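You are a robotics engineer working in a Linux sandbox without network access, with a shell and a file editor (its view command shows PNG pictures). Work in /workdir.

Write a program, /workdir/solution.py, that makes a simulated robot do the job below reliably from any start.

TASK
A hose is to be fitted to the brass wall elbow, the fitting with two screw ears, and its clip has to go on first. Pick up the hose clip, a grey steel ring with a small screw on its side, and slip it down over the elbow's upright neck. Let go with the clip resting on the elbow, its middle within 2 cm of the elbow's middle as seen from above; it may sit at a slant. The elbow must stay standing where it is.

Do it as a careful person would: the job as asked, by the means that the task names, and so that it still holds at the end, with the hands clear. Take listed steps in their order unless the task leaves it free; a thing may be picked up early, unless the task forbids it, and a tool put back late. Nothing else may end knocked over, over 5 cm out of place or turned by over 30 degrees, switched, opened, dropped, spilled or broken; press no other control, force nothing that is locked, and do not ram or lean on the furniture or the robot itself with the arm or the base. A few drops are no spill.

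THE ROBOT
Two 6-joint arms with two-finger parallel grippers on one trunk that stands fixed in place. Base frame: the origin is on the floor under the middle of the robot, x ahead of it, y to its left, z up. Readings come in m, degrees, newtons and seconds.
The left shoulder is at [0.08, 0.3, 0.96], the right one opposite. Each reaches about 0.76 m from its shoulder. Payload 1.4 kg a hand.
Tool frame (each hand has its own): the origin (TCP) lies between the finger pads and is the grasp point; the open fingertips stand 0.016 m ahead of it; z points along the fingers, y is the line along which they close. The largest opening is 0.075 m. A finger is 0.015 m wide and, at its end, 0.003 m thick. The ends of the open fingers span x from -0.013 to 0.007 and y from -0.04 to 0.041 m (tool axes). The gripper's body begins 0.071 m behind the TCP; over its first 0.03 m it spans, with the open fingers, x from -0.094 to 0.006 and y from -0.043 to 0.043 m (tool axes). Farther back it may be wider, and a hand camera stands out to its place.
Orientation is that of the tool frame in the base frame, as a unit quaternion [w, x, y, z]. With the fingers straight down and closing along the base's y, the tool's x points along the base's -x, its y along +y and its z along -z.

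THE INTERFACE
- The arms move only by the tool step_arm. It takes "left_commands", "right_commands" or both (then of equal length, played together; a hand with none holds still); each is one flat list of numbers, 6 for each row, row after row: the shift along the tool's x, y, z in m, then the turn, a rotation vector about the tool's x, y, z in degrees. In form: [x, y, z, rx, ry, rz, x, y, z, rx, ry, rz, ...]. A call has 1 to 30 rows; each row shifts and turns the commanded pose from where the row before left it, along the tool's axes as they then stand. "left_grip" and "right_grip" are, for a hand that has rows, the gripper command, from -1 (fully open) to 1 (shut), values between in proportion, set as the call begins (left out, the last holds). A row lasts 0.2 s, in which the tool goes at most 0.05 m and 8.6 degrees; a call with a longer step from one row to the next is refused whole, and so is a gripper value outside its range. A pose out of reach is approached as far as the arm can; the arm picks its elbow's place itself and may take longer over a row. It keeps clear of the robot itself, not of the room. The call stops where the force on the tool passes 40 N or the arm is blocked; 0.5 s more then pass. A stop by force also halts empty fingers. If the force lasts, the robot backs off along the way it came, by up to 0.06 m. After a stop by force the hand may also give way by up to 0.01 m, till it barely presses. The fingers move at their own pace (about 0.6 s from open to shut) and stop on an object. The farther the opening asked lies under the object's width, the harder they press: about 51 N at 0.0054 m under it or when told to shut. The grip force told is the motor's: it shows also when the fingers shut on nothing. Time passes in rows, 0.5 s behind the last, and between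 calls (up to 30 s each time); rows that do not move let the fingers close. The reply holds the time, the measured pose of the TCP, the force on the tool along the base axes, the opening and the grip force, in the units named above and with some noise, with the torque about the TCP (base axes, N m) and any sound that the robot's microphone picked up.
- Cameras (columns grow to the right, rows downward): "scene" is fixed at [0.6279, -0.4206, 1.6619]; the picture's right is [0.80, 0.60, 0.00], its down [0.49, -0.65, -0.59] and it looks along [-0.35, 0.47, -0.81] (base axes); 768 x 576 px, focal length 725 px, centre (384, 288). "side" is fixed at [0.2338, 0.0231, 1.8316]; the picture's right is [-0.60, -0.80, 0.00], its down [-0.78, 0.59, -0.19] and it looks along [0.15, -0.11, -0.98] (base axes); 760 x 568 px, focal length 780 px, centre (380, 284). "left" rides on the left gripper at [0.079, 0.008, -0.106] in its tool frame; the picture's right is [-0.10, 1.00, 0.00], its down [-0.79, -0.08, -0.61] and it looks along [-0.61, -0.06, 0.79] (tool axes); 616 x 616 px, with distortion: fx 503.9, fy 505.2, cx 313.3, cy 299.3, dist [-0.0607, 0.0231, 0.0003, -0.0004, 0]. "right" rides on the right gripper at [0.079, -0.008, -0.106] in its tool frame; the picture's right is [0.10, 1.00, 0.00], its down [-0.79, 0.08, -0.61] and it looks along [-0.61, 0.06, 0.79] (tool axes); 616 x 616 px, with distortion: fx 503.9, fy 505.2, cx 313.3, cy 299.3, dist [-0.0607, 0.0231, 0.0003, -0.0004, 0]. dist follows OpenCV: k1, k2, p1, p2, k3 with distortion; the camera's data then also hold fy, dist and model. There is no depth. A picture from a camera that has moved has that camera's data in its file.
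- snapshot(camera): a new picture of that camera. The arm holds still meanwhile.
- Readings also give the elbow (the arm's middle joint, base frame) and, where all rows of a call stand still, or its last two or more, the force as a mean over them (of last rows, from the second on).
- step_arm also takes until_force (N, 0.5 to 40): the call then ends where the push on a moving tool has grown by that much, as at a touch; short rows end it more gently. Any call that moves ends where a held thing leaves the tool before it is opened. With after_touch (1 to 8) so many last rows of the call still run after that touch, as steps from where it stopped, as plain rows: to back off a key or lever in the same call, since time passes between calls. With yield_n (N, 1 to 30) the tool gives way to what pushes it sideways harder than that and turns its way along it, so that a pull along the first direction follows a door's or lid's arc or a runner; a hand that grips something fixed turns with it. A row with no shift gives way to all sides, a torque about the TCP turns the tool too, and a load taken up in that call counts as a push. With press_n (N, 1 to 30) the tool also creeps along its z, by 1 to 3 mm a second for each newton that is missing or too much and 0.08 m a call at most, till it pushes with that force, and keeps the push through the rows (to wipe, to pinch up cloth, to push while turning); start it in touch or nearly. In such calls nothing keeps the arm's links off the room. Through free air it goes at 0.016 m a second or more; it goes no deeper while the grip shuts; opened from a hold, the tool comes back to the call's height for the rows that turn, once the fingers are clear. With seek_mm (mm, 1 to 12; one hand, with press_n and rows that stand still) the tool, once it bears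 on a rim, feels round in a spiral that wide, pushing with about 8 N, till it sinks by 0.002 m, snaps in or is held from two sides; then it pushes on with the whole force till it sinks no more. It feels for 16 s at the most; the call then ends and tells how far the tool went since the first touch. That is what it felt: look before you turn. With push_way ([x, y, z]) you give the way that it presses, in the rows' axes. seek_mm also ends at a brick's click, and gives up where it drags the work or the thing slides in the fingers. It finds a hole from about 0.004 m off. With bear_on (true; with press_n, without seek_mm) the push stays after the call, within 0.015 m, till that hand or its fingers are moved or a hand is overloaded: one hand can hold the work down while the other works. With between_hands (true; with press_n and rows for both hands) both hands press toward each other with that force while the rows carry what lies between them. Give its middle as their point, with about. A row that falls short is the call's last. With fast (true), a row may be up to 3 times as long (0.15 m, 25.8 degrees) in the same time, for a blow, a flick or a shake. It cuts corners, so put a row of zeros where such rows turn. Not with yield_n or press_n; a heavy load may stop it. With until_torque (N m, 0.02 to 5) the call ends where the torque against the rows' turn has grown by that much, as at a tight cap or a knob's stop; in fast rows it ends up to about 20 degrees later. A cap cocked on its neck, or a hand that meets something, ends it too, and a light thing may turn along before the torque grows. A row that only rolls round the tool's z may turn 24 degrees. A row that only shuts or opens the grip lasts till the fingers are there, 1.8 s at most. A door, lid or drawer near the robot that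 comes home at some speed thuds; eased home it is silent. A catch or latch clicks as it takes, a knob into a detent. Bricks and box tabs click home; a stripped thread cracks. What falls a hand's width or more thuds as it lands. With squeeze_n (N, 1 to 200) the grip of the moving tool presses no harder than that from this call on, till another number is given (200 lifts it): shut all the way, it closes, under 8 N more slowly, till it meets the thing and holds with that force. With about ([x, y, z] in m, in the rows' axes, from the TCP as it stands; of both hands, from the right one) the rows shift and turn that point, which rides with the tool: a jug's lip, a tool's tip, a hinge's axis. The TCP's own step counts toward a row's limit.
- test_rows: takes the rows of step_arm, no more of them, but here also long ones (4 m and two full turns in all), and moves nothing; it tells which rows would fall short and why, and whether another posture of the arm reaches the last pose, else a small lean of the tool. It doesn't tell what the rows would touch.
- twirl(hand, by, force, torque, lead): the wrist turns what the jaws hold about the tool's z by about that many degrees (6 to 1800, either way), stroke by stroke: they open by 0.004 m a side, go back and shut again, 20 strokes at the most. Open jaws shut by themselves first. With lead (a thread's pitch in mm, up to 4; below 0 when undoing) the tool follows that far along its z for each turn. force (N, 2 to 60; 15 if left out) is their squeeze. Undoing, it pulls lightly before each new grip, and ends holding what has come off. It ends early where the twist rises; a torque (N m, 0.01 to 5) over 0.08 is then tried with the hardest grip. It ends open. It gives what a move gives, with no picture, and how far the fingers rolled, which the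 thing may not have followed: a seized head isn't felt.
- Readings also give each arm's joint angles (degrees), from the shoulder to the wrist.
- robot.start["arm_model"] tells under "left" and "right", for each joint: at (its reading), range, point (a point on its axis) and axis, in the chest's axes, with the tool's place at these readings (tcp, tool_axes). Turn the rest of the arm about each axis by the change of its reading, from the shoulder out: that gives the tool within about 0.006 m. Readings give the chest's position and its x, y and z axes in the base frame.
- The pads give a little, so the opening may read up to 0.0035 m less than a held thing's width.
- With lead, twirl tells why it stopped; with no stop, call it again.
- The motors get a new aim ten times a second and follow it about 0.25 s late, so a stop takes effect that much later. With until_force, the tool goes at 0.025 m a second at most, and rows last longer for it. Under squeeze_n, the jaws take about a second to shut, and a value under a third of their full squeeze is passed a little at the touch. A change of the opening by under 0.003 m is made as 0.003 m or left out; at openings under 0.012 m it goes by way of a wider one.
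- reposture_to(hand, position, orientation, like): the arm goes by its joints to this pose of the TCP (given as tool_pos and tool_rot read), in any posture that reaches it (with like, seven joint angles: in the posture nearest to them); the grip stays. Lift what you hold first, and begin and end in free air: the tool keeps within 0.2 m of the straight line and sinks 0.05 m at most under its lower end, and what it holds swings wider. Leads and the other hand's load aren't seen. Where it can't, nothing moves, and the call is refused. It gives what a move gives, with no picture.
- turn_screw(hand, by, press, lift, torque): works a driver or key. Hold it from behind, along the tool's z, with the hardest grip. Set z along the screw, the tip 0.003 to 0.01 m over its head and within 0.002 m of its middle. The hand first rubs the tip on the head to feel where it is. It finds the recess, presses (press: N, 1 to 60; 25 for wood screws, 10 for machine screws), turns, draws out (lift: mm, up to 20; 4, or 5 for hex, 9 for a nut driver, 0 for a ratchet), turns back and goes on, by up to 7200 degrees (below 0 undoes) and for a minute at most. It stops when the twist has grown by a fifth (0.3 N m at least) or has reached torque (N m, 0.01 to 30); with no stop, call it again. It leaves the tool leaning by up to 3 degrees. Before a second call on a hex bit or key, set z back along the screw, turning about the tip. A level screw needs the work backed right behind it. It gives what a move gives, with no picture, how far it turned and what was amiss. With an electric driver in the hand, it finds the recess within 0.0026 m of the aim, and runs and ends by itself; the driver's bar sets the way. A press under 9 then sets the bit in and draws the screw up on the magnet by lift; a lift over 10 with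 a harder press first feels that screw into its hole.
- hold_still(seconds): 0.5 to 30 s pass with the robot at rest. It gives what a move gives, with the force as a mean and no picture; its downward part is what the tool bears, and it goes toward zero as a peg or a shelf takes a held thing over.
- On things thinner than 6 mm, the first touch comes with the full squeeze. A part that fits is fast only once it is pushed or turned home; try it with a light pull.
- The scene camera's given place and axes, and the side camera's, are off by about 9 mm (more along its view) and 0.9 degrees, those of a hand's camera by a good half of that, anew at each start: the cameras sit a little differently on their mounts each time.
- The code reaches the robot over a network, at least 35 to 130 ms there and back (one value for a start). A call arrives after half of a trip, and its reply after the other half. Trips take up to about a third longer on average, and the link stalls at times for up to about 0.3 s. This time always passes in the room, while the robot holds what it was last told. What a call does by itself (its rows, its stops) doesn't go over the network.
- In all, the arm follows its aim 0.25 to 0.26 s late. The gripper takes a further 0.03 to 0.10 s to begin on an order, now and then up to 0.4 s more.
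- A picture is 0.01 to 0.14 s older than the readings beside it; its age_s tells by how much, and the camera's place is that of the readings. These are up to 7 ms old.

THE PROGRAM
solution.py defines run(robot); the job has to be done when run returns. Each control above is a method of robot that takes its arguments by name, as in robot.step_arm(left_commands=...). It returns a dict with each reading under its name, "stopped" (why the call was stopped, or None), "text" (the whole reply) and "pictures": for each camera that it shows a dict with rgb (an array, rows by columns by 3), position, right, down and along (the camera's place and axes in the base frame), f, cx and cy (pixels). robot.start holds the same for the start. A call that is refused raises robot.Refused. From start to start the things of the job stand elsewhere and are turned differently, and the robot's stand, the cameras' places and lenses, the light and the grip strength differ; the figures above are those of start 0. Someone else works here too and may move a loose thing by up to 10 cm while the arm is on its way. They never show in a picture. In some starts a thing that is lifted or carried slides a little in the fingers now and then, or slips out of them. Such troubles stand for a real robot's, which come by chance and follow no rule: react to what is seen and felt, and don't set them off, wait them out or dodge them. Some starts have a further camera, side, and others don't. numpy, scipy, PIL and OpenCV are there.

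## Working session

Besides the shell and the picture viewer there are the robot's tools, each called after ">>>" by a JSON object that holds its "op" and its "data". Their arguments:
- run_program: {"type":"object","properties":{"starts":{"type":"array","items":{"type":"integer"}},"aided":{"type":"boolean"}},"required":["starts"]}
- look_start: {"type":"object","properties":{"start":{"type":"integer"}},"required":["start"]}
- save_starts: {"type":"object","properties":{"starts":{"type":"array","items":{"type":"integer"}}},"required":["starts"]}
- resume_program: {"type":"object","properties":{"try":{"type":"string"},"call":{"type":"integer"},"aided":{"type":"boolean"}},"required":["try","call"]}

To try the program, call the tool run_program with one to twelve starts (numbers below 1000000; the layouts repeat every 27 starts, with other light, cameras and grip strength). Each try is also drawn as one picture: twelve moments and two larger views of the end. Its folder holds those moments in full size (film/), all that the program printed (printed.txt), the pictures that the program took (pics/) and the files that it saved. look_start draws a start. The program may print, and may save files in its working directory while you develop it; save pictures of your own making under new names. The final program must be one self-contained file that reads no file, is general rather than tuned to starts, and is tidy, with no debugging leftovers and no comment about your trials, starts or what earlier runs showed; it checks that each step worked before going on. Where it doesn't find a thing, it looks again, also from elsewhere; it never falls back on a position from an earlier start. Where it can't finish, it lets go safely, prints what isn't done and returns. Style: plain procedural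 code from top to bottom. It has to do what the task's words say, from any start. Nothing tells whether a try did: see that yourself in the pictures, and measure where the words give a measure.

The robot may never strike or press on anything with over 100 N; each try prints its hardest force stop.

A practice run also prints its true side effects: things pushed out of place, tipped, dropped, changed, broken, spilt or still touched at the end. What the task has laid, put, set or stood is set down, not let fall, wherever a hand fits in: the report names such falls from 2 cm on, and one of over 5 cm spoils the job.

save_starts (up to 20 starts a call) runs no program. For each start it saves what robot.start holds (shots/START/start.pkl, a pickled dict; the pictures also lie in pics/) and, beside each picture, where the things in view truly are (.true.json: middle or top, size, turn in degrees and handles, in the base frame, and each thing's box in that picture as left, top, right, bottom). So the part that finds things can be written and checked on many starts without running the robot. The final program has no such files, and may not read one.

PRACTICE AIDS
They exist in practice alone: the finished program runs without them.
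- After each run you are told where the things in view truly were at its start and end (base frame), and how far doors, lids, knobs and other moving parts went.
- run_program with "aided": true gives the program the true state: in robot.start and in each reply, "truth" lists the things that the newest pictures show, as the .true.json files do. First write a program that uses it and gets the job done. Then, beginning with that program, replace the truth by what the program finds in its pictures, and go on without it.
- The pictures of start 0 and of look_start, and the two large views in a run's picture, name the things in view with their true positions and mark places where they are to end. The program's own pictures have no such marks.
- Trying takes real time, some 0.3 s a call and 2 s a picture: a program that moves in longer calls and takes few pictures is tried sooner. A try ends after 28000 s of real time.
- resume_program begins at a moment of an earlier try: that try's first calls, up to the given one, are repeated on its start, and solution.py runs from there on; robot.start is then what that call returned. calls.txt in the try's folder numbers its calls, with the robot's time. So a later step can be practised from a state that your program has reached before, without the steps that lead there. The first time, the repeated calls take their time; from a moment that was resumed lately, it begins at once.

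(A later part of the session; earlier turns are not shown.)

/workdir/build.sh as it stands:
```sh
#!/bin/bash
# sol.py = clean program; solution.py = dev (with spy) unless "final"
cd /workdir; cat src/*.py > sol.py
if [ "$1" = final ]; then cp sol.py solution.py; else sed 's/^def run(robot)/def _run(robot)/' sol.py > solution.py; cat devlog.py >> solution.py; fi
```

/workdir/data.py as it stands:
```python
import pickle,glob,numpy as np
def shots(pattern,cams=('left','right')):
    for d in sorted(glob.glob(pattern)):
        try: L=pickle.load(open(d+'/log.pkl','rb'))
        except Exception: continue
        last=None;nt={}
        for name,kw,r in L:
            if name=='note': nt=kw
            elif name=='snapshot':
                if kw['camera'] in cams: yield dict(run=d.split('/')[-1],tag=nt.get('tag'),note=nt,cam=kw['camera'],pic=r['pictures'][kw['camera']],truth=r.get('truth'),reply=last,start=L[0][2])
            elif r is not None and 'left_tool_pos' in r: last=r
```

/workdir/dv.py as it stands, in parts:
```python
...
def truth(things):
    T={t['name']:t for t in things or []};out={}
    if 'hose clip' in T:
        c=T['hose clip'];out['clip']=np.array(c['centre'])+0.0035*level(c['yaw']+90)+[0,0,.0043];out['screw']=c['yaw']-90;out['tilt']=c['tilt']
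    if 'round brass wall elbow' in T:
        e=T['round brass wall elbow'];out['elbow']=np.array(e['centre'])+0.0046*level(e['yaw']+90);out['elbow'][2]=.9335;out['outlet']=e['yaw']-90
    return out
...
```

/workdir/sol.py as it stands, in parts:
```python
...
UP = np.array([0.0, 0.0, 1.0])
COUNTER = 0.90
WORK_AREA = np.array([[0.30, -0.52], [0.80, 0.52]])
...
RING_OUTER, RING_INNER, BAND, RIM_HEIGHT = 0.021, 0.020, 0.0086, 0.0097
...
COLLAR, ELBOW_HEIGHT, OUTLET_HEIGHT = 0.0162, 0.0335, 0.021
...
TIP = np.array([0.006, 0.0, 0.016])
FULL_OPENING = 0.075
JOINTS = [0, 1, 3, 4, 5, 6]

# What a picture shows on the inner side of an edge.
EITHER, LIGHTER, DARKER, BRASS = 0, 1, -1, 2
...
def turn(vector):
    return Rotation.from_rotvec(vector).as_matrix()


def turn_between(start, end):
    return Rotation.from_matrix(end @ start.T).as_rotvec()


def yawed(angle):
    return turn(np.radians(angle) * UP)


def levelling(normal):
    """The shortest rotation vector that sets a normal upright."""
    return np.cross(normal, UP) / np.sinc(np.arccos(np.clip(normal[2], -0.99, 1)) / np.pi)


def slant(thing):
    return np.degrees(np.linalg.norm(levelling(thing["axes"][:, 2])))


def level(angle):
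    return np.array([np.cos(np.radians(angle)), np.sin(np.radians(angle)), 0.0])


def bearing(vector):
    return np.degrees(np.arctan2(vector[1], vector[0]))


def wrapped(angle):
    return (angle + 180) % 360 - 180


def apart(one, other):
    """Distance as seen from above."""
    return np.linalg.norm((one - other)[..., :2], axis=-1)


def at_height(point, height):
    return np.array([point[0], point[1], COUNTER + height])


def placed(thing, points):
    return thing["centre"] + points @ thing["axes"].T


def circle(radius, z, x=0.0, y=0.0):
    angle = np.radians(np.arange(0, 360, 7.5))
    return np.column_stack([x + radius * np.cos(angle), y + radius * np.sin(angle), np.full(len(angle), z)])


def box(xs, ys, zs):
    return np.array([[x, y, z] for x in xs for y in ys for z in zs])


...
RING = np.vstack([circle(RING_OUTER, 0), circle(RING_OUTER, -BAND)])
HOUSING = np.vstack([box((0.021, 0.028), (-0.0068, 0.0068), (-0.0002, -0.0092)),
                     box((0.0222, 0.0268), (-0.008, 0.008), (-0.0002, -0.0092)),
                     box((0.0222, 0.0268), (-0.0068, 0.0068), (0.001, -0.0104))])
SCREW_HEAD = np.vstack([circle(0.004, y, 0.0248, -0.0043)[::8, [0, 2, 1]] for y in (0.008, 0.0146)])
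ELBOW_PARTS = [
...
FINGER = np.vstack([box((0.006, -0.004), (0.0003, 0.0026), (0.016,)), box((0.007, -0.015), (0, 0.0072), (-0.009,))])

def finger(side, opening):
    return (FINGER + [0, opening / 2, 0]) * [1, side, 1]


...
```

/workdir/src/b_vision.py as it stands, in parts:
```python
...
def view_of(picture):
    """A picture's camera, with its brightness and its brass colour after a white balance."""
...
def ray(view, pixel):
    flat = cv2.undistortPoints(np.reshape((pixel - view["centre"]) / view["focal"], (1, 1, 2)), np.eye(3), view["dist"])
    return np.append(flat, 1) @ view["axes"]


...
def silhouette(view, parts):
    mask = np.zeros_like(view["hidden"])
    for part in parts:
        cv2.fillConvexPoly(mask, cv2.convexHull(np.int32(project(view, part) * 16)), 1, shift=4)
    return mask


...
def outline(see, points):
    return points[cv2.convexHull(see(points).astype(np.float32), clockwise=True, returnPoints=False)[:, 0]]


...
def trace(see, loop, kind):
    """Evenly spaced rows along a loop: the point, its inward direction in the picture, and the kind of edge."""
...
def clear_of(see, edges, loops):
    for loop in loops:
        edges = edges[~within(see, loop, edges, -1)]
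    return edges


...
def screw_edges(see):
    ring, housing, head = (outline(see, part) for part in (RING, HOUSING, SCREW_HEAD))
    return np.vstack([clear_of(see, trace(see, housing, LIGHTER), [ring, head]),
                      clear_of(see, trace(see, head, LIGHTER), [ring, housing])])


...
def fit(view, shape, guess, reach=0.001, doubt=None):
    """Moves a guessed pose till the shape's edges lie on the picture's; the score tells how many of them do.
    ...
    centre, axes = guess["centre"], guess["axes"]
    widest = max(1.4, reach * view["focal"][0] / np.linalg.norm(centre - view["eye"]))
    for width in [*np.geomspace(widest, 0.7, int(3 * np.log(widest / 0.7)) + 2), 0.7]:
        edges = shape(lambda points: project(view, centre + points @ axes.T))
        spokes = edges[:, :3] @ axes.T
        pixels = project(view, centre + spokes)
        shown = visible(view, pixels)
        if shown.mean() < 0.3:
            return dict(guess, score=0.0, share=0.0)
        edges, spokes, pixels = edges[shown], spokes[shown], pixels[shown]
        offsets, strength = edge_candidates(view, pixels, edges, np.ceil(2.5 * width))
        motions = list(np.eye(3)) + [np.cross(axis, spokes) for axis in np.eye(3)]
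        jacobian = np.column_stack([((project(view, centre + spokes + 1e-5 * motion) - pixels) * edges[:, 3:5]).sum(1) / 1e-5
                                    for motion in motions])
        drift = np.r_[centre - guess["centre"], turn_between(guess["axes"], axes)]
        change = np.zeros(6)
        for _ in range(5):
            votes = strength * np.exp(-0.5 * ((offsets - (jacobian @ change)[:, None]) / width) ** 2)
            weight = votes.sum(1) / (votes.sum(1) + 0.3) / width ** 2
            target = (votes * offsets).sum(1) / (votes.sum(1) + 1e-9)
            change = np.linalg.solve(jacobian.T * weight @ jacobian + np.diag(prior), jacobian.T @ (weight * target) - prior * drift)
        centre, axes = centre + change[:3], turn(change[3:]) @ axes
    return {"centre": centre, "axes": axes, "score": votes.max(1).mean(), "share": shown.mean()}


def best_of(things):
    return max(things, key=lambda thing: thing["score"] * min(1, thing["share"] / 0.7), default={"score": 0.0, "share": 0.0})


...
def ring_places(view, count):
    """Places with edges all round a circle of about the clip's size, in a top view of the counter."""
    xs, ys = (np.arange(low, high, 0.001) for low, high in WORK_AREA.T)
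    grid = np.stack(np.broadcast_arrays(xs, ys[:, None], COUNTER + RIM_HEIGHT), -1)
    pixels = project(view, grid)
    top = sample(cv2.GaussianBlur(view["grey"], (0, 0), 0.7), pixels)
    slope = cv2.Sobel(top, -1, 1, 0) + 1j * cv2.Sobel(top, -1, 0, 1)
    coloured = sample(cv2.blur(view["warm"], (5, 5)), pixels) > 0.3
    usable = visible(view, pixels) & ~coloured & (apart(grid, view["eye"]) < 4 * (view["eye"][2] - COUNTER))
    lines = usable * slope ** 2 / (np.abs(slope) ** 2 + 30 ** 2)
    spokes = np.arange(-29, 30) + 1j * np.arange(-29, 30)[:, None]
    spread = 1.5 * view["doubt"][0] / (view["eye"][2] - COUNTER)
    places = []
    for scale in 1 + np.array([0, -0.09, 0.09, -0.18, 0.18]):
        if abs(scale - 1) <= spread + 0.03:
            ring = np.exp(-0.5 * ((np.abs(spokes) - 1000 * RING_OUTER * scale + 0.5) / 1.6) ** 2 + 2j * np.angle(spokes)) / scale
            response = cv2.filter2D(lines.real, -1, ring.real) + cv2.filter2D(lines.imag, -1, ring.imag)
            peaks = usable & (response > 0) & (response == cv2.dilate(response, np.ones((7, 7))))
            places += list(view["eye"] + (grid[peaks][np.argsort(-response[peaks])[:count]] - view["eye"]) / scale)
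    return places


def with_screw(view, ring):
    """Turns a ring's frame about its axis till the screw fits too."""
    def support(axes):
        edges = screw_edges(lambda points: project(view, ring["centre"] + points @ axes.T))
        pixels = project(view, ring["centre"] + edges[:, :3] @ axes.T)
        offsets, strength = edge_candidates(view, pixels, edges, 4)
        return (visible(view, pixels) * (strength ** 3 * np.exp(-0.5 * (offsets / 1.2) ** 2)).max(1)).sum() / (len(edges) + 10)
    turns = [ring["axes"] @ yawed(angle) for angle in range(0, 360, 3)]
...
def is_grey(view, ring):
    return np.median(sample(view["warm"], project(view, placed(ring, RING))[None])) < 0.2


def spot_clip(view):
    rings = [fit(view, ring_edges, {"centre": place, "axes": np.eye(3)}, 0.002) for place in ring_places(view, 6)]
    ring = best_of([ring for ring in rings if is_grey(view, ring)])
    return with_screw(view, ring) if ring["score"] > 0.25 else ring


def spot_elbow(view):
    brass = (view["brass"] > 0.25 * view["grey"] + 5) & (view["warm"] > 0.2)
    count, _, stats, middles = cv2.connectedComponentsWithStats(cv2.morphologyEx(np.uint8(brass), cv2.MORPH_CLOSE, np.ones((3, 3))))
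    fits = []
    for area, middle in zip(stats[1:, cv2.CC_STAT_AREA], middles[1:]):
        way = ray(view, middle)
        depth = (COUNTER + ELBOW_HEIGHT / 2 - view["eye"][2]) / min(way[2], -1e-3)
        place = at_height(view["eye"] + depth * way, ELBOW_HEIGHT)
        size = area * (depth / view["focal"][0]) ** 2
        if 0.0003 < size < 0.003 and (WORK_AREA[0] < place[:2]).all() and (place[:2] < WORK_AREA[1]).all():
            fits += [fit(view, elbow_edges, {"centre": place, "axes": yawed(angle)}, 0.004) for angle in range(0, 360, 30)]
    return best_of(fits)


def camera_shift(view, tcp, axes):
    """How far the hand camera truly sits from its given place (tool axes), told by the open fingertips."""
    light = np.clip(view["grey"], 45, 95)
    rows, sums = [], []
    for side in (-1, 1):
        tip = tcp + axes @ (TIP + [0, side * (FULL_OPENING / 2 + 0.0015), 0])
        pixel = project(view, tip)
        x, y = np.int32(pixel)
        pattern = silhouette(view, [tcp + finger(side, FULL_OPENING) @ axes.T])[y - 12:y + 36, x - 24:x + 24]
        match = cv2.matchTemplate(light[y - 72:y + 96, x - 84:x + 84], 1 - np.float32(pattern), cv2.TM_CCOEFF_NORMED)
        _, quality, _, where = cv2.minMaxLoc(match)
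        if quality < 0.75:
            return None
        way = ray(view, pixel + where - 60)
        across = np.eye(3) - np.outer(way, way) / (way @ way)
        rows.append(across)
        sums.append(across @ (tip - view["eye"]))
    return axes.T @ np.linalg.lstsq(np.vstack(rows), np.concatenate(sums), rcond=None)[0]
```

```bash
cd /workdir && python - <<'E'
s=open('src/a_head.py').read()
s=s.replace('SCREW_HEAD =','HOUSING_TOP = box((0.0219, 0.0271), (-0.0074, 0.0074), (0.0008,))\nSCREW_HEAD =',1)
s=s.replace('''FULL_OPENING = 0.075
JOINTS = [0, 1, 3, 4, 5, 6]
''','''FULL_OPENING, LOOSE_OPENING, SQUEEZE = 0.075, 0.064, 25
JOINTS = [0, 1, 3, 4, 5, 6]

# Heights over the counter: of the fingertips for a look and for the grasp, and of the carried ring's lower edge.
LOOK_HEIGHT, GRASP_HEIGHT, CARRY_HEIGHT = 0.11, 0.0015, 0.062
# How far the hand may lean outward: more lean gives more reach, but brings the camera down to the counter.
LEANS = range(22, 53, 3)
# A place on the counter that both arms reach with ease.
BETWEEN_ARMS = np.array([0.50, 0.0, COUNTER])
ATTEMPTS = 10
''')
s=s.replace('''def circle(''','''def relative(thing, frame):
    return {"centre": (thing["centre"] - frame["centre"]) @ frame["axes"], "axes": frame["axes"].T @ thing["axes"]}


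def carried(thing, frame):
    return {"centre": placed(frame, thing["centre"]), "axes": frame["axes"] @ thing["axes"]}


def circle(''',1)
s=s.replace('''def finger(side, opening):
    return (FINGER + [0, opening / 2, 0]) * [1, side, 1]
''','''def finger(side, opening):
    return (FINGER + [0, opening / 2, 0]) * [1, side, 1]
''')
s=s.replace('''

def finger(side''','''UNDERSIDE = np.array([0.0, 0.0, -BAND])
# The parts of the half-open hand that come lowest, in the tool frame: fingers and camera.
LOW_PARTS = np.vstack([box((0.006, -0.004), (-0.035, 0.035), (0.016,)), box((0.007, -0.015), (-0.04, 0.04), (-0.009,)),
                       box((0.007,), (-0.046, 0.046), (-0.03, -0.05)), box((0.065, 0.093), (-0.02, 0, 0.02), (-0.096, -0.12))])


def finger(side''',1)
open('src/a_head.py','w').write(s)

s=open('src/b_vision.py').read()
s=s.replace('''    return np.vstack([clear_of(see, trace(see, housing, LIGHTER), [ring, head]),
                      clear_of(see, trace(see, head, LIGHTER), [ring, housing])])''','''    return np.vstack([trace(see, outline(see, HOUSING_TOP), LIGHTER), clear_of(see, trace(see, housing, LIGHTER), [ring, head]),
                      clear_of(see, trace(see, head, LIGHTER), [ring, housing])])''')
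s=s.replace("strength ** 3 * np.exp(-0.5 * (offsets / 1.2) ** 2)","strength ** 2 * np.exp(-0.5 * (offsets / 1.8) ** 2)")
s=s.replace("[None])) < 0.2","[None])) < 0.12").replace('< 4 * (view["eye"][2] - COUNTER)','< 3 * (view["eye"][2] - COUNTER)')
s=s.replace('''def best_of(things):
    return max(things, key=lambda thing: thing["score"] * min(1, thing["share"] / 0.7), default={"score": 0.0, "share": 0.0})
''','''def best_of(fits, least):
    """The best fit if it is good enough, else None."""
    return max((found for found in fits if found["score"] >= least), key=lambda found: found["score"], default=None)
''')
s=s.replace('''            return dict(guess, score=0.0, share=0.0)''','''            return dict(guess, score=0.0)''')
s=s.replace('''"score": votes.max(1).mean(), "share": shown.mean()}''','''"score": votes.max(1).mean() * min(1, shown.mean() / 0.6)}''')
a=s.index('def spot_clip');b=s.index('def camera_shift')
s=s[:a]+'''def spot_clip(view):
    rings = [fit(view, ring_edges, {"centre": place, "axes": np.eye(3)}, 0.002) for place in ring_places(view, 6)]
    ring = best_of([ring for ring in rings if is_grey(view, ring)], 0.3)
    return ring and best_of([with_screw(view, ring)], 0.4)


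def brass_mask(view):
    brass = (view["brass"] > 0.25 * view["grey"] + 5) & (view["warm"] > 0.2)
    return cv2.morphologyEx(np.uint8(brass), cv2.MORPH_CLOSE, np.ones((3, 3)))


def spot_elbow(view):
    _, _, stats, middles = cv2.connectedComponentsWithStats(brass_mask(view))
    fits = []
    for area, middle in zip(stats[1:, cv2.CC_STAT_AREA], middles[1:]):
        way = ray(view, middle)
        depth = (COUNTER + ELBOW_HEIGHT / 2 - view["eye"][2]) / min(way[2], -1e-3)
        place = at_height(view["eye"] + depth * way, ELBOW_HEIGHT)
        size = area * (depth / view["focal"][0]) ** 2
        if 0.0003 < size < 0.003 and (WORK_AREA[0] < place[:2]).all() and (place[:2] < WORK_AREA[1]).all():
            fits += [fit(view, elbow_edges, {"centre": place, "axes": yawed(angle)}, 0.004) for angle in range(0, 360, 20)]
    return best_of(fits, 0.42)


def follow_clip(view, clip):
    """The clip on the counter, near where it last was or anywhere else in the picture."""
    return best_of([fit(view, clip_edges, clip, reach) for reach in (0.001, 0.003)], 0.5) or spot_clip(view)


def follow_held(view, clip):
    """The clip in the fingers, where it last was or slid and tipped a little from there."""
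    view = dict(view, hidden=cv2.erode(brass_mask(view), np.ones((7, 7))), doubt=(0.02, 0.3))
    fits = [fit(view, clip_edges, clip, reach) for reach in (0.001, 0.003)]
    if not best_of(fits, 0.5):
        across, ahead = view["axes"][0], np.cross(view["axes"][0], UP)
        fits += [fit(view, clip_edges, {"centre": clip["centre"] + shift, "axes": turn(np.radians(angle) * across) @ clip["axes"]}, 0.003)
                 for shift in 0.006 * np.array([0 * UP, UP, -UP, ahead, -ahead]) for angle in (0, -15, 15, -30, 30)]
    return best_of(fits, 0.35)


def clip_on_neck(view, elbow):
    """The clip if it lies round the elbow's neck, level or at a slant, else None."""
    view = dict(view, hidden=cv2.erode(brass_mask(view), np.ones((7, 7))), doubt=(0.01, 0.3))
    poses = [(0.012, 0.0), (0.03, 0.0), (0.024, 0.25), (0.02, 0.5)]
    guesses = [{"centre": at_height(elbow["centre"], height), "axes": turn(tilt * level(angle))}
               for height, tilt in poses for angle in range(0, 360, 30 if tilt else 360)]
    rings = [fit(view, ring_edges, guess, 0.003) for guess in guesses]
    return best_of([ring for ring in rings if apart(placed(ring, UNDERSIDE / 2), elbow["centre"]) < 0.012
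                    and placed(ring, UNDERSIDE)[2] < elbow["centre"][2] - 0.005], 0.35)


'''+s[b:]
open('src/b_vision.py','w').write(s)
E
cat > src/c_arm.py <<'E'
# ---------------------------------------------------------------- the arms

def new_arm(robot, hand):
    """An arm's joint model and readings. `tilt`, `rise` and `shifts` hold the errors that its camera shows in them."""
    model = robot.start["arm_model"][hand]
    chest, axes = np.array(robot.start["chest position"]), np.array(robot.start["chest axes"]).T
    return {"hand": hand, "reading": robot.start, "parked": False, "tilt": np.eye(3), "rise": 0.0, "shifts": [],
            "rest": np.array(model["at"])[JOINTS], "range": np.array(model["range"])[JOINTS],
            "pivots": chest + np.array(model["point"])[JOINTS] @ axes.T, "spindles": np.array(model["axis"])[JOINTS] @ axes.T,
            "tcp": chest + axes @ model["tcp"], "tool": Rotation.from_matrix(axes @ np.array(model["tool_axes"]).T).as_matrix()}


def opening_of(arm):
    return arm["reading"][arm["hand"] + "_grip_width"]


def hand_of(arm):
    """The tool frame as read, corrected in tilt and height."""
    w, x, y, z = arm["reading"][arm["hand"] + "_tool_rot"]
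    return {"centre": arm["reading"][arm["hand"] + "_tool_pos"] + arm["rise"] * UP,
            "axes": arm["tilt"] @ Rotation.from_quat([x, y, z, w]).as_matrix()}


def tip_height(arm):
    return placed(hand_of(arm), TIP)[2] - COUNTER


def outward(arm, point):
    return bearing(point - arm["pivots"][0])


def hand_axes(heading, lean):
    """Fingers down and leaning toward a heading, closing across it, with the camera behind them."""
    cos, sin = np.cos(np.radians(lean)), np.sin(np.radians(lean))
    x, z = -cos * level(heading) - sin * UP, sin * level(heading) - cos * UP
    return np.column_stack([x, np.cross(z, x), z])


def hand_over(point, heading, lean, height):
    """The fingertips at a height over a point, drawn back enough for the camera to keep that point in sight."""
    axes, back = hand_axes(heading, lean), max(0, height - 0.025) * np.tan(np.radians(lean + 15))
    return {"centre": at_height(point, height) - back * level(heading) - axes @ TIP, "axes": axes}


def forward(arm, joints):
    axes, shift, pivots, spindles = np.eye(3), np.zeros(3), [], []
    turns = turn(arm["spindles"] * np.radians(joints - arm["rest"])[:, None])
    for pivot, spindle, own in zip(arm["pivots"], arm["spindles"], turns):
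        pivots.append(axes @ pivot + shift)
        spindles.append(axes @ spindle)
        shift, axes = shift + axes @ (pivot - own @ pivot), axes @ own
    tcp = axes @ arm["tcp"] + shift
    return tcp, axes @ arm["tool"], np.vstack([np.cross(spindles, tcp - pivots).T, np.transpose(spindles)])


def reaches(arm, hand, bend=30):
    """Whether the arm gets to a pose with its joints clear of their stops and its middle joint still bent that much."""
    low, high = arm["range"].T + [[4], [-4]]
    low[2] = bend
    joints, weight = arm["rest"], np.repeat([1, 0.2], 3)
    for _ in range(20):
        tcp, axes, jacobian = forward(arm, joints)
        error = weight * np.r_[hand["centre"] - arm["rise"] * UP - tcp, turn_between(arm["tilt"] @ axes, hand["axes"])]
        if np.linalg.norm(error) < 2e-4:
            return True
        jacobian = weight[:, None] * jacobian
        step = np.degrees(np.linalg.solve(jacobian.T @ jacobian + 1e-5 * np.eye(6), jacobian.T @ error))
        joints = np.clip(joints + step * min(1, 20 / np.abs(step).max()), low, high)
    return False


def move(robot, arm, goal, point=TIP, pace=0.025):
    """Commands the step from the measured pose to the goal, so repeated calls work off sag and friction.

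    A slight turn is left out; `point` (tool frame) then still goes where the goal has it. False if the call was stopped.
    """
    hand = hand_of(arm)
    spin = hand["axes"].T @ turn_between(hand["axes"], goal["axes"])
    if np.degrees(np.linalg.norm(spin)) < 1.5:
        spin = np.zeros(3)
    shift = placed(goal, point) - hand["axes"] @ turn(spin) @ point - hand["centre"]
    count = int(min(29, max(np.linalg.norm(shift) / pace, np.degrees(np.linalg.norm(spin)) / 5))) + 1
    axes = arm["tilt"].T @ hand["axes"]
    rows = [np.r_[shift @ axes @ turn(spin * k / count), np.degrees(spin)] / count for k in range(count)]
    arm["reading"] = robot.step_arm(**{arm["hand"] + "_commands": np.ravel(rows).tolist()})
    arm["parked"] = False
    return not arm["reading"]["stopped"]


def set_opening(robot, arm, opening):
    arm["reading"] = robot.step_arm(**{arm["hand"] + "_commands": [0.0] * 18, arm["hand"] + "_grip": 1 - 2 * opening / FULL_OPENING},
                                    squeeze_n=SQUEEZE)


def rise_to(robot, arm, height, inward=0.5):
    """Lifts the fingertips to a height, drawing them in as they rise since the reach is shorter up there."""
    for _ in range(3):
        hand, missing = hand_of(arm), height - tip_height(arm)
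        if missing > 0.005:
            shift = missing * (UP - inward * level(outward(arm, hand["centre"])))
            move(robot, arm, dict(hand, centre=hand["centre"] + shift), pace=0.012)


def park(robot, arm):
    """Takes the hand out of the other arm's way and out of the cameras' sight of the counter."""
    if not arm["parked"]:
        rise_to(robot, arm, 0.09, inward=0.3)
        heading = 12 * np.sign(arm["pivots"][0][1])
        move(robot, arm, {"centre": at_height(arm["pivots"][0] + 0.18 * level(heading), 0.13), "axes": hand_axes(heading, 0)}, pace=0.035)
        arm["parked"] = True


def make_room(robot, arms, arm):
    for other in arms:
        if other is not arm:
            park(robot, other)


def look(robot, arm):
    """A view from the hand camera, in the frame of hand_of."""
    view = view_of(robot.snapshot(camera=arm["hand"])["pictures"][arm["hand"]])
    hand = hand_of(arm)
    eye = hand["centre"] + arm["tilt"] @ (view["eye"] + arm["rise"] * UP - hand["centre"])
    view.update(eye=eye, axes=view["axes"] @ arm["tilt"].T, doubt=(0.015, 0.1))
    shift = camera_shift(view, hand) if opening_of(arm) > FULL_OPENING - 0.001 else None
    if shift is not None:
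        arm["shifts"].append(shift)
    if arm["shifts"]:
        view["eye"] = eye + hand["axes"] @ np.median(arm["shifts"], axis=0)
    return view


def align(arm, thing, height):
    """Corrects the arm's readings so that a thing seen on the counter stands level and at its height; returns it so."""
    in_hand = relative(thing, hand_of(arm))
    arm["tilt"] = turn(levelling(turn(levelling(thing["axes"][:, 2])) @ arm["tilt"][:, 2])).T
    arm["rise"] += COUNTER + height - carried(in_hand, hand_of(arm))["centre"][2]
    return carried(in_hand, hand_of(arm))


E
cat > src/d_job.py <<'E'
# ---------------------------------------------------------------- searching

def look_at(robot, arms, point, height=LOOK_HEIGHT):
    """Brings the nearest hand's camera over a point of the counter. Returns the arm and its view, or None twice."""
    for arm in sorted(arms, key=lambda arm: apart(arm["pivots"][0], point) + 0.08 * arm["parked"]):
        for lean in LEANS:
            goal = hand_over(point, outward(arm, point), lean, height)
            if reaches(arm, goal):
                make_room(robot, arms, arm)
                rise_to(robot, arm, CARRY_HEIGHT)
                move(robot, arm, goal)
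                return arm, look(robot, arm)
    return None, None


def fixed_views(robot):
    for camera in ("side", "scene"):
        if camera in robot.start["pictures"]:
            yield view_of(robot.snapshot(camera=camera)["pictures"][camera])


def views_of_counter(robot, arms):
    """Views from ever more places: the fixed cameras, the same with the arms out of the way, then the hands."""
    yield from fixed_views(robot)
    for arm in arms:
        park(robot, arm)
    yield from fixed_views(robot)
    for x, y in ((0.6, -0.08), (0.58, -0.3), (0.45, -0.3), (0.45, -0.08), (0.45, 0.12), (0.45, 0.32), (0.58, 0.32), (0.6, 0.12)):
        arm, view = look_at(robot, arms, np.array([x, y, COUNTER]), 0.18)
        if arm:
            yield view


def search(robot, arms, spot, height):
    """Finds a thing on the counter and confirms it from close by. None if it shows nowhere."""
    for view in views_of_counter(robot, arms):
        hint = spot(view)
        arm, view = look_at(robot, arms, hint["centre"]) if hint else (None, None)
        thing = arm and spot(view)
        if thing:
            return align(arm, thing, height)
    return None


# ---------------------------------------------------------------- picking the clip up

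def grasp_pose(clip, grasp, height):
    """The hand on its way to a grasp across the ring; `turn` is its heading, counted from the screw's."""
    heading = bearing(clip["axes"][:, 0]) + grasp["turn"]
    middle = placed(clip, np.array([0.0035 * (abs(grasp["turn"]) == 90), 0, 0]))
    return hand_over(middle - 0.0015 * level(heading), heading, grasp["lean"], height)


def clearance(hand, elbow):
    points = placed(hand, LOW_PARTS)
    return np.maximum(apart(points, elbow["centre"]) - 0.027, points[:, 2] - elbow["centre"][2]).min()


def plan_grasp(arms, clip, elbow):
    """The most upright grasp within reach that misses the elbow, best by an arm that can also fit the clip.

    The screw lies ahead of the fingers, behind them or flat against one, since at other angles it would twist the ring out.
    """
    options = []
    for arm in arms:
        for lean in LEANS:
            fitting = hand_over(elbow["centre"], outward(arm, elbow["centre"]), lean, 0)
            fits_too = reaches(arm, dict(fitting, centre=fitting["centre"] + 0.048 * UP))
            for angle in (*range(-28, 43, 5), *range(162, 213, 5), -90, 90):
                grasp = {"arm": arm, "lean": lean, "turn": angle}
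                aside = abs(wrapped(bearing(clip["axes"][:, 0]) + angle - outward(arm, clip["centre"])))
                room = min(clearance(grasp_pose(clip, grasp, height), elbow) for height in (0, 0.025, 0.04)) if aside < 75 else 0
                if room > 0.002:
                    options.append((lean + 0.25 * aside + 6 * (abs(angle) == 90) + 1500 * max(0, 0.02 - room)
                                    + 8 * arm["parked"] + 40 * (not fits_too), grasp))
    for _, grasp in sorted(options, key=lambda option: option[0]):
        if reaches(grasp["arm"], grasp_pose(clip, grasp, 0.025)):
            return grasp
    return None


def next_height(height, floor):
    return max(floor, min(floor + 0.55 * (height - floor), height - 0.003))


def come_down_on_clip(robot, clip, grasp):
    """Lowers the open fingers round the clip, looking after each step. Returns whether they got there, and the clip as last seen."""
    arm, height = grasp["arm"], 0.08
    for _ in range(20):
        if not move(robot, arm, grasp_pose(clip, grasp, height), pace=0.025 if height > 0.05 else 0.006):
            return False, clip
        seen = follow_clip(look(robot, arm), clip)
        if not seen:
            return False, None
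        moved = apart(seen["centre"], clip["centre"]) > 0.025 or seen["axes"][:, 0] @ clip["axes"][:, 0] < 0.95
        clip = align(arm, seen, RIM_HEIGHT)
        if moved or not reaches(arm, grasp_pose(clip, grasp, 0.01), bend=22):
            return False, clip
        off = apart(placed(hand_of(arm), TIP), placed(grasp_pose(clip, grasp, tip_height(arm)), TIP))
        print(f"  fingertips {1000 * tip_height(arm):.1f} mm over the counter, {1000 * off:.1f} mm off the way")
        if tip_height(arm) < GRASP_HEIGHT + 0.0017 and off < 0.003:
            return True, clip
        if tip_height(arm) < 0.05 and opening_of(arm) > LOOSE_OPENING + 0.004:
            set_opening(robot, arm, LOOSE_OPENING)
        height = next_height(tip_height(arm), GRASP_HEIGHT if off < 0.004 else min(0.018, tip_height(arm)))
    return False, clip


def held_clip(arm, view, held):
    """The clip's pose in the tool frame if the opening and the picture both show it between the fingers, else None."""
    if not 0.036 < opening_of(arm) < 0.052:
        return None
    clip = follow_held(view, carried(held, hand_of(arm)))
    return clip and relative(clip, hand_of(arm))


def let_go(robot, arm):
    if opening_of(arm) < LOOSE_OPENING - 0.004:
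        set_opening(robot, arm, LOOSE_OPENING)
    rise_to(robot, arm, CARRY_HEIGHT)
    set_opening(robot, arm, FULL_OPENING)


def pick_up(robot, arms, clip, elbow):
    """Grasps and lifts the clip. Returns the arm and the clip's pose in its hand, or None and the clip as last seen."""
    grasp = plan_grasp(arms, clip, elbow)
    if not grasp:
        print("No hand can get round the clip where it lies.")
        return None, None
    arm = grasp["arm"]
    print(f"Reaching for the clip at {np.round(clip['centre'][:2], 3)} with the {arm['hand']} hand.", grasp["lean"], grasp["turn"])
    make_room(robot, arms, arm)
    rise_to(robot, arm, CARRY_HEIGHT)
    arrived, clip = come_down_on_clip(robot, clip, grasp)
    if not arrived:
        print("The way down to the clip was broken off." if clip else "The clip is no longer where it was.")
        let_go(robot, arm)
        return None, clip
    held = relative(clip, hand_of(arm))
    set_opening(robot, arm, 0)
    arm["reading"] = robot.hold_still(seconds=0.8)
    held = held_clip(arm, look(robot, arm), held)
    if held:
        rise_to(robot, arm, CARRY_HEIGHT)
        held = held_clip(arm, look(robot, arm), held)
    if not held:
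        print("The clip is not in the fingers.")
        let_go(robot, arm)
        return None, None
    return arm, held


# ---------------------------------------------------------------- fitting the clip

def carry_pose(arm, held, point, height):
    """The hand with the ring's lower edge at a height over a point: level, or tipped slightly if the reach needs that."""
    heading = outward(arm, point)
    lean = np.degrees(np.arctan2(-held["axes"][0, 2], -held["axes"][2, 2]))
    axes = hand_axes(heading, lean)
    axes = turn(levelling(axes @ held["axes"][:, 2])) @ axes
    place = at_height(point, height) - 0.5 * max(0, height - 0.048) * level(heading)
    for tipped in (0, 3, 6, 9, 12):
        tipped_axes = turn(np.radians(tipped) * level(heading - 90)) @ axes
        hand = {"centre": place - tipped_axes @ placed(held, UNDERSIDE), "axes": tipped_axes}
        if 5 < lean + tipped < 62 and reaches(arm, hand, bend=24):
            return hand
    return None


def put_down(robot, arm, held, elbow):
    """Sets the clip down clear of the elbow, if possible where both arms reach it."""
    here = placed(hand_of(arm), held["centre"])
    spots = [BETWEEN_ARMS + [0, y, 0] for y in (0, 0.06, -0.06, 0.12, -0.12)]
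    spots += [here + way * level(outward(arm, here) + angle) for way in (0, 0.1) for angle in (90, -90, 180)]
    rise_to(robot, arm, CARRY_HEIGHT)
    for spot in spots:
        poses = [carry_pose(arm, held, spot, height) for height in (CARRY_HEIGHT, 0.03, 0.015, 0.007, 0.002, 0.002)]
        if all(poses) and apart(spot, elbow["centre"]) > 0.09 and clearance(poses[-1], elbow) > 0.015:
            for pose in poses:
                move(robot, arm, pose, placed(held, UNDERSIDE), pace=0.015)
            break
    let_go(robot, arm)


def lower_over_neck(robot, arm, held, elbow):
    """Steers the ring over the neck and down to the outlet, looking after each step.

    Returns whether it got there, the clip's pose in the hand (None if it is lost) and the elbow as last seen.
    """
    height, confirmed = CARRY_HEIGHT, False
    for _ in range(30):
        goal = carry_pose(arm, held, elbow["centre"], height)
        if not goal or not move(robot, arm, goal, placed(held, UNDERSIDE), pace=0.02 if height > 0.055 else 0.004):
            break
        view = look(robot, arm)
        held = held_clip(arm, view, held)
        if not held:
            break
        clip = carried(held, hand_of(arm))
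        covered = silhouette(view, [placed(clip, part) for part in (RING, HOUSING, SCREW_HEAD)])
        view["hidden"] = cv2.dilate(covered, np.ones((9, 9)))
        if confirmed:
            seen = best_of([fit(view, elbow_edges, elbow, reach, (0.005, 0.02)) for reach in (0.001, 0.003)], 0.4)
        else:
            seen = spot_elbow(view)
        if seen:
            elbow, confirmed = align(arm, seen, ELBOW_HEIGHT), True
        elif not confirmed:
            height += 0.015
            if height > 0.1:
                break
            continue
        underside = placed(carried(held, hand_of(arm)), UNDERSIDE)
        height, off = underside[2] - COUNTER, apart(underside, elbow["centre"])
        print(f"  ring {1000 * height:.1f} mm over the counter, {1000 * off:.1f} mm off the neck", np.round(1000 * (underside - elbow["centre"]), 1), seen and round(seen["score"], 2), round(slant(carried(held, hand_of(arm))), 1))
        if height < OUTLET_HEIGHT + 0.004 and off < 0.01:
            return True, held, elbow
        if height < ELBOW_HEIGHT + 0.002 and off > 0.008:
            height = 0.05
        elif off < 0.002 or height < ELBOW_HEIGHT - 0.001:
            height = max(next_height(height, OUTLET_HEIGHT + 0.001), height - 0.005, min(height - 0.005, 0.04))
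        else:
            height = next_height(height, min(max(height, ELBOW_HEIGHT + 0.003), ELBOW_HEIGHT + 0.006))
    return False, held, elbow


def is_fitted(robot, arms, elbow):
    """Looks from two heights whether the clip lies round the neck of the standing elbow."""
    for height in (0.07, LOOK_HEIGHT):
        arm, view = look_at(robot, arms, elbow["centre"], height)
        seen = arm and (best_of([fit(view, elbow_edges, elbow, 0.004)], 0.42) or spot_elbow(view))
        clip = seen and clip_on_neck(view, seen)
        if clip:
            print(f"The clip rests round the neck, {1000 * apart(placed(clip, UNDERSIDE / 2), seen['centre']):.0f} mm off its middle.", clip["score"], slant(clip))
            return True
    return False


def fit_clip(robot, arms):
    """Does the job, starting over after each setback. Returns None when it is done, else what is left undone."""
    elbow = clip = None
    for _ in range(ATTEMPTS):
        elbow = elbow or search(robot, arms, spot_elbow, ELBOW_HEIGHT)
        if not elbow:
            return "the elbow was not found, so the clip is not on it"
        clip = clip or search(robot, arms, spot_clip, RIM_HEIGHT)
        if not clip:
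            return None if is_fitted(robot, arms, elbow) else "the clip was not found, and is not seen on the elbow"
        arm, clip = pick_up(robot, arms, clip, elbow)
        if not arm:
            continue
        lowered, held, elbow = lower_over_neck(robot, arm, clip, elbow)
        clip = None
        if held and not lowered:
            print("The clip cannot be fitted from this grasp; setting it down.")
            put_down(robot, arm, held, elbow)
            elbow = None
            continue
        if not held:
            print("The clip has left the fingers.")
        let_go(robot, arm)
        if is_fitted(robot, arms, elbow):
            return None
    return "the clip could not be put on the elbow"


def run(robot):
    arms = [new_arm(robot, hand) for hand in ("left", "right")]
    for arm in arms:
        park(robot, arm)
    undone = fit_clip(robot, arms)
    for arm in arms:
        park(robot, arm)
    print(f"Not done: {undone}." if undone else "Done.")
E
python - <<'E'
s=open('/workdir/src/b_vision.py').read()
s=s.replace('def camera_shift(view, tcp, axes):','def camera_shift(view, hand):').replace('tip = tcp + axes @ (TIP + [0, side * (FULL_OPENING / 2 + 0.0015), 0])','tip = placed(hand, TIP + [0, side * (FULL_OPENING / 2 + 0.0015), 0])').replace('[tcp + finger(side, FULL_OPENING) @ axes.T]','[placed(hand, finger(side, FULL_OPENING))]').replace('return axes.T @ np.linalg.lstsq','return hand["axes"].T @ np.linalg.lstsq')
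open('/workdir/src/b_vision.py','w').write(s)
E
./build.sh
cat > t11.py <<'E'
from dv import *
import json,time,types
for n in range(0,40):
    S=pickle.load(open(f'shots/{n}/start.pkl','rb'));rb=types.SimpleNamespace(start=S);line=f'{n:2d}'
    arms=[new_arm(rb,h) for h in('left','right')]
    for cam in('scene','side'):
        d=json.load(open(glob.glob(f'shots/{n}/pics/*{cam}.true.json')[0]));T=truth(d if isinstance(d,list) else d['things'])
        v=view_of(S['pictures'][cam]);c=spot_clip(v)
        line+=' | '+(f"{c['score']:.2f} {apart(c['centre'],T['clip'])*1e3:3.0f}mm {wrapped(bearing(c['axes'][:,0])-T['screw']):4.0f}" if c and 'clip' in T else str(c and c['score']))
    t=time.time();g=plan_grasp(arms,{'centre':T['clip'],'axes':yawed(T['screw'])},{'centre':T['elbow'],'axes':np.eye(3)})
    a=arms[0];print(line,g and (g['arm']['hand'],g['lean'],g['turn'],round(wrapped(T['screw']+g['turn']-outward(g['arm'],T['clip'])))),round(time.time()-t,1),reaches(a,{"centre": at_height(a["pivots"][0] + 0.18 * level(12), 0.13), "axes": hand_axes(12, 0)}))
E
OMP_NUM_THREADS=1 python t11.py
```

```text
 0 | 0.69   8mm    1 | 0.72  13mm    2 ('right', 22, 162, 17) 0.1 False
 1 | 0.56  20mm   -1 | 0.67   6mm    2 ('left', 34, 90, -20) 0.1 False
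 2 | 0.67  14mm   -1 | 0.74   9mm    0 ('left', 28, -90, 17) 0.1 False
 3 | 0.56  21mm   -2 | 0.77   8mm   -1 ('left', 34, 162, 16) 0.1 False
 4 | 0.74   7mm    2 | 0.62   6mm   -2 ('left', 43, -90, 4) 0.2 False
 5 | 0.78   5mm   -2 | 0.67  26mm   -1 ('right', 37, -90, 12) 0.1 False
 6 | 0.74  31mm   -6 | 0.70  18mm   -4 ('right', 28, -8, -2) 0.1 False
 7 | 0.60   8mm   -1 | 0.68  12mm    1 ('right', 22, 90, -21) 0.1 False
 8 | 0.62  20mm   -1 | 0.68   4mm   -1 ('right', 34, 22, 1) 0.2 False
 9 | 0.67   7mm    1 | 0.80  15mm    0 ('left', 28, -90, -13) 0.1 False
10 | 0.73  30mm    2 | 0.68   1mm   -2 ('right', 22, 162, 14) 0.1 False
11 | 0.63  18mm   -1 | 0.67  10mm   -1 ('left', 46, 42, -16) 0.3 False
12 | 0.73   5mm    1 | 0.69   8mm    1 ('right', 25, 162, 16) 0.1 False
13 | 0.68   8mm   -0 | 0.73   4mm   -2 ('right', 37, -28, 41) 0.2 False
14 | 0.73  21mm   -3 | 0.64   6mm   -2 ('right', 37, -90, -15) 0.1 False
15 | 0.62  21mm   -1 | 0.59   8mm   -2 ('right', 34, 212, -32) 0.2 False
16 | 0.65  12mm   -1 | 0.67   3mm   -1 ('left', 40, -18, 1) 0.1 False
17 | 0.47  22mm    2 | 0.71   5mm   -0 ('right', 22, 42, -16) 0.1 False
18 | 0.61  13mm   -0 | 0.72   3mm   -2 ('right', 34, -13, -2) 0.1 False
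19 | 0.60   5mm   -3 | 0.72  17mm   -5 ('right', 22, -90, -6) 0.1 False
20 | 0.67  33mm   -0 | 0.79   3mm   -1 ('right', 22, 162, 42) 0.1 False
21 | 0.68   5mm    1 | 0.69   6mm   -2 ('left', 31, 162, 31) 0.1 False
22 | 0.77  28mm   -2 | 0.70   5mm    1 ('left', 31, 17, 0) 0.1 False
23 | 0.62  29mm    1 | 0.68   1mm    1 ('right', 22, 90, 0) 0.1 False
24 | 0.54  16mm   -1 | 0.71   6mm    2 ('right', 37, 212, -5) 0.2 False
25 | 0.68  13mm   -0 | 0.71  16mm    1 ('left', 22, 90, -32) 0.1 False
26 | 0.62  20mm    2 | 0.77  11mm    1 ('right', 40, 167, 0) 0.1 False
27 | 0.74   7mm    1 | 0.71  10mm    1 ('right', 22, 162, 17) 0.1 False
28 | 0.68   3mm    2 | 0.68   4mm    1 ('left', 34, 90, -20) 0.1 False
29 | 0.68  12mm   -0 | 0.72  11mm    2 ('left', 28, -90, 17) 0.1 False
30 | 0.55  22mm   -2 | 0.82   6mm    0 ('left', 34, 162, 16) 0.1 False
31 | 0.70  22mm   -5 | 0.70   9mm   -2 ('left', 43, -90, 4) 0.2 False
32 | None | 0.74   3mm   -2 ('right', 37, -90, 12) 0.1 False
33 | 0.70  33mm    0 | 0.78   9mm   -0 ('right', 28, -8, -2) 0.1 False
34 | 0.74  10mm   -1 | 0.72  17mm    1 ('right', 22, 90, -21) 0.1 False
35 | 0.77   8mm   -3 | 0.72  10mm   -1 ('right', 34, 22, 1) 0.2 False
36 | 0.53   2mm   -2 | 0.76  13mm   -0 ('left', 28, -90, -13) 0.1 False
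37 | 0.67  32mm   -3 | 0.74  12mm    1 ('right', 22, 162, 14) 0.1 False
38 | 0.64   2mm    0 | 0.70   9mm   -1 ('left', 46, 42, -16) 0.3 False
39 | 0.63   1mm   -1 | 0.70  11mm   -1 ('right', 25, 162, 16) 0.1 False
```

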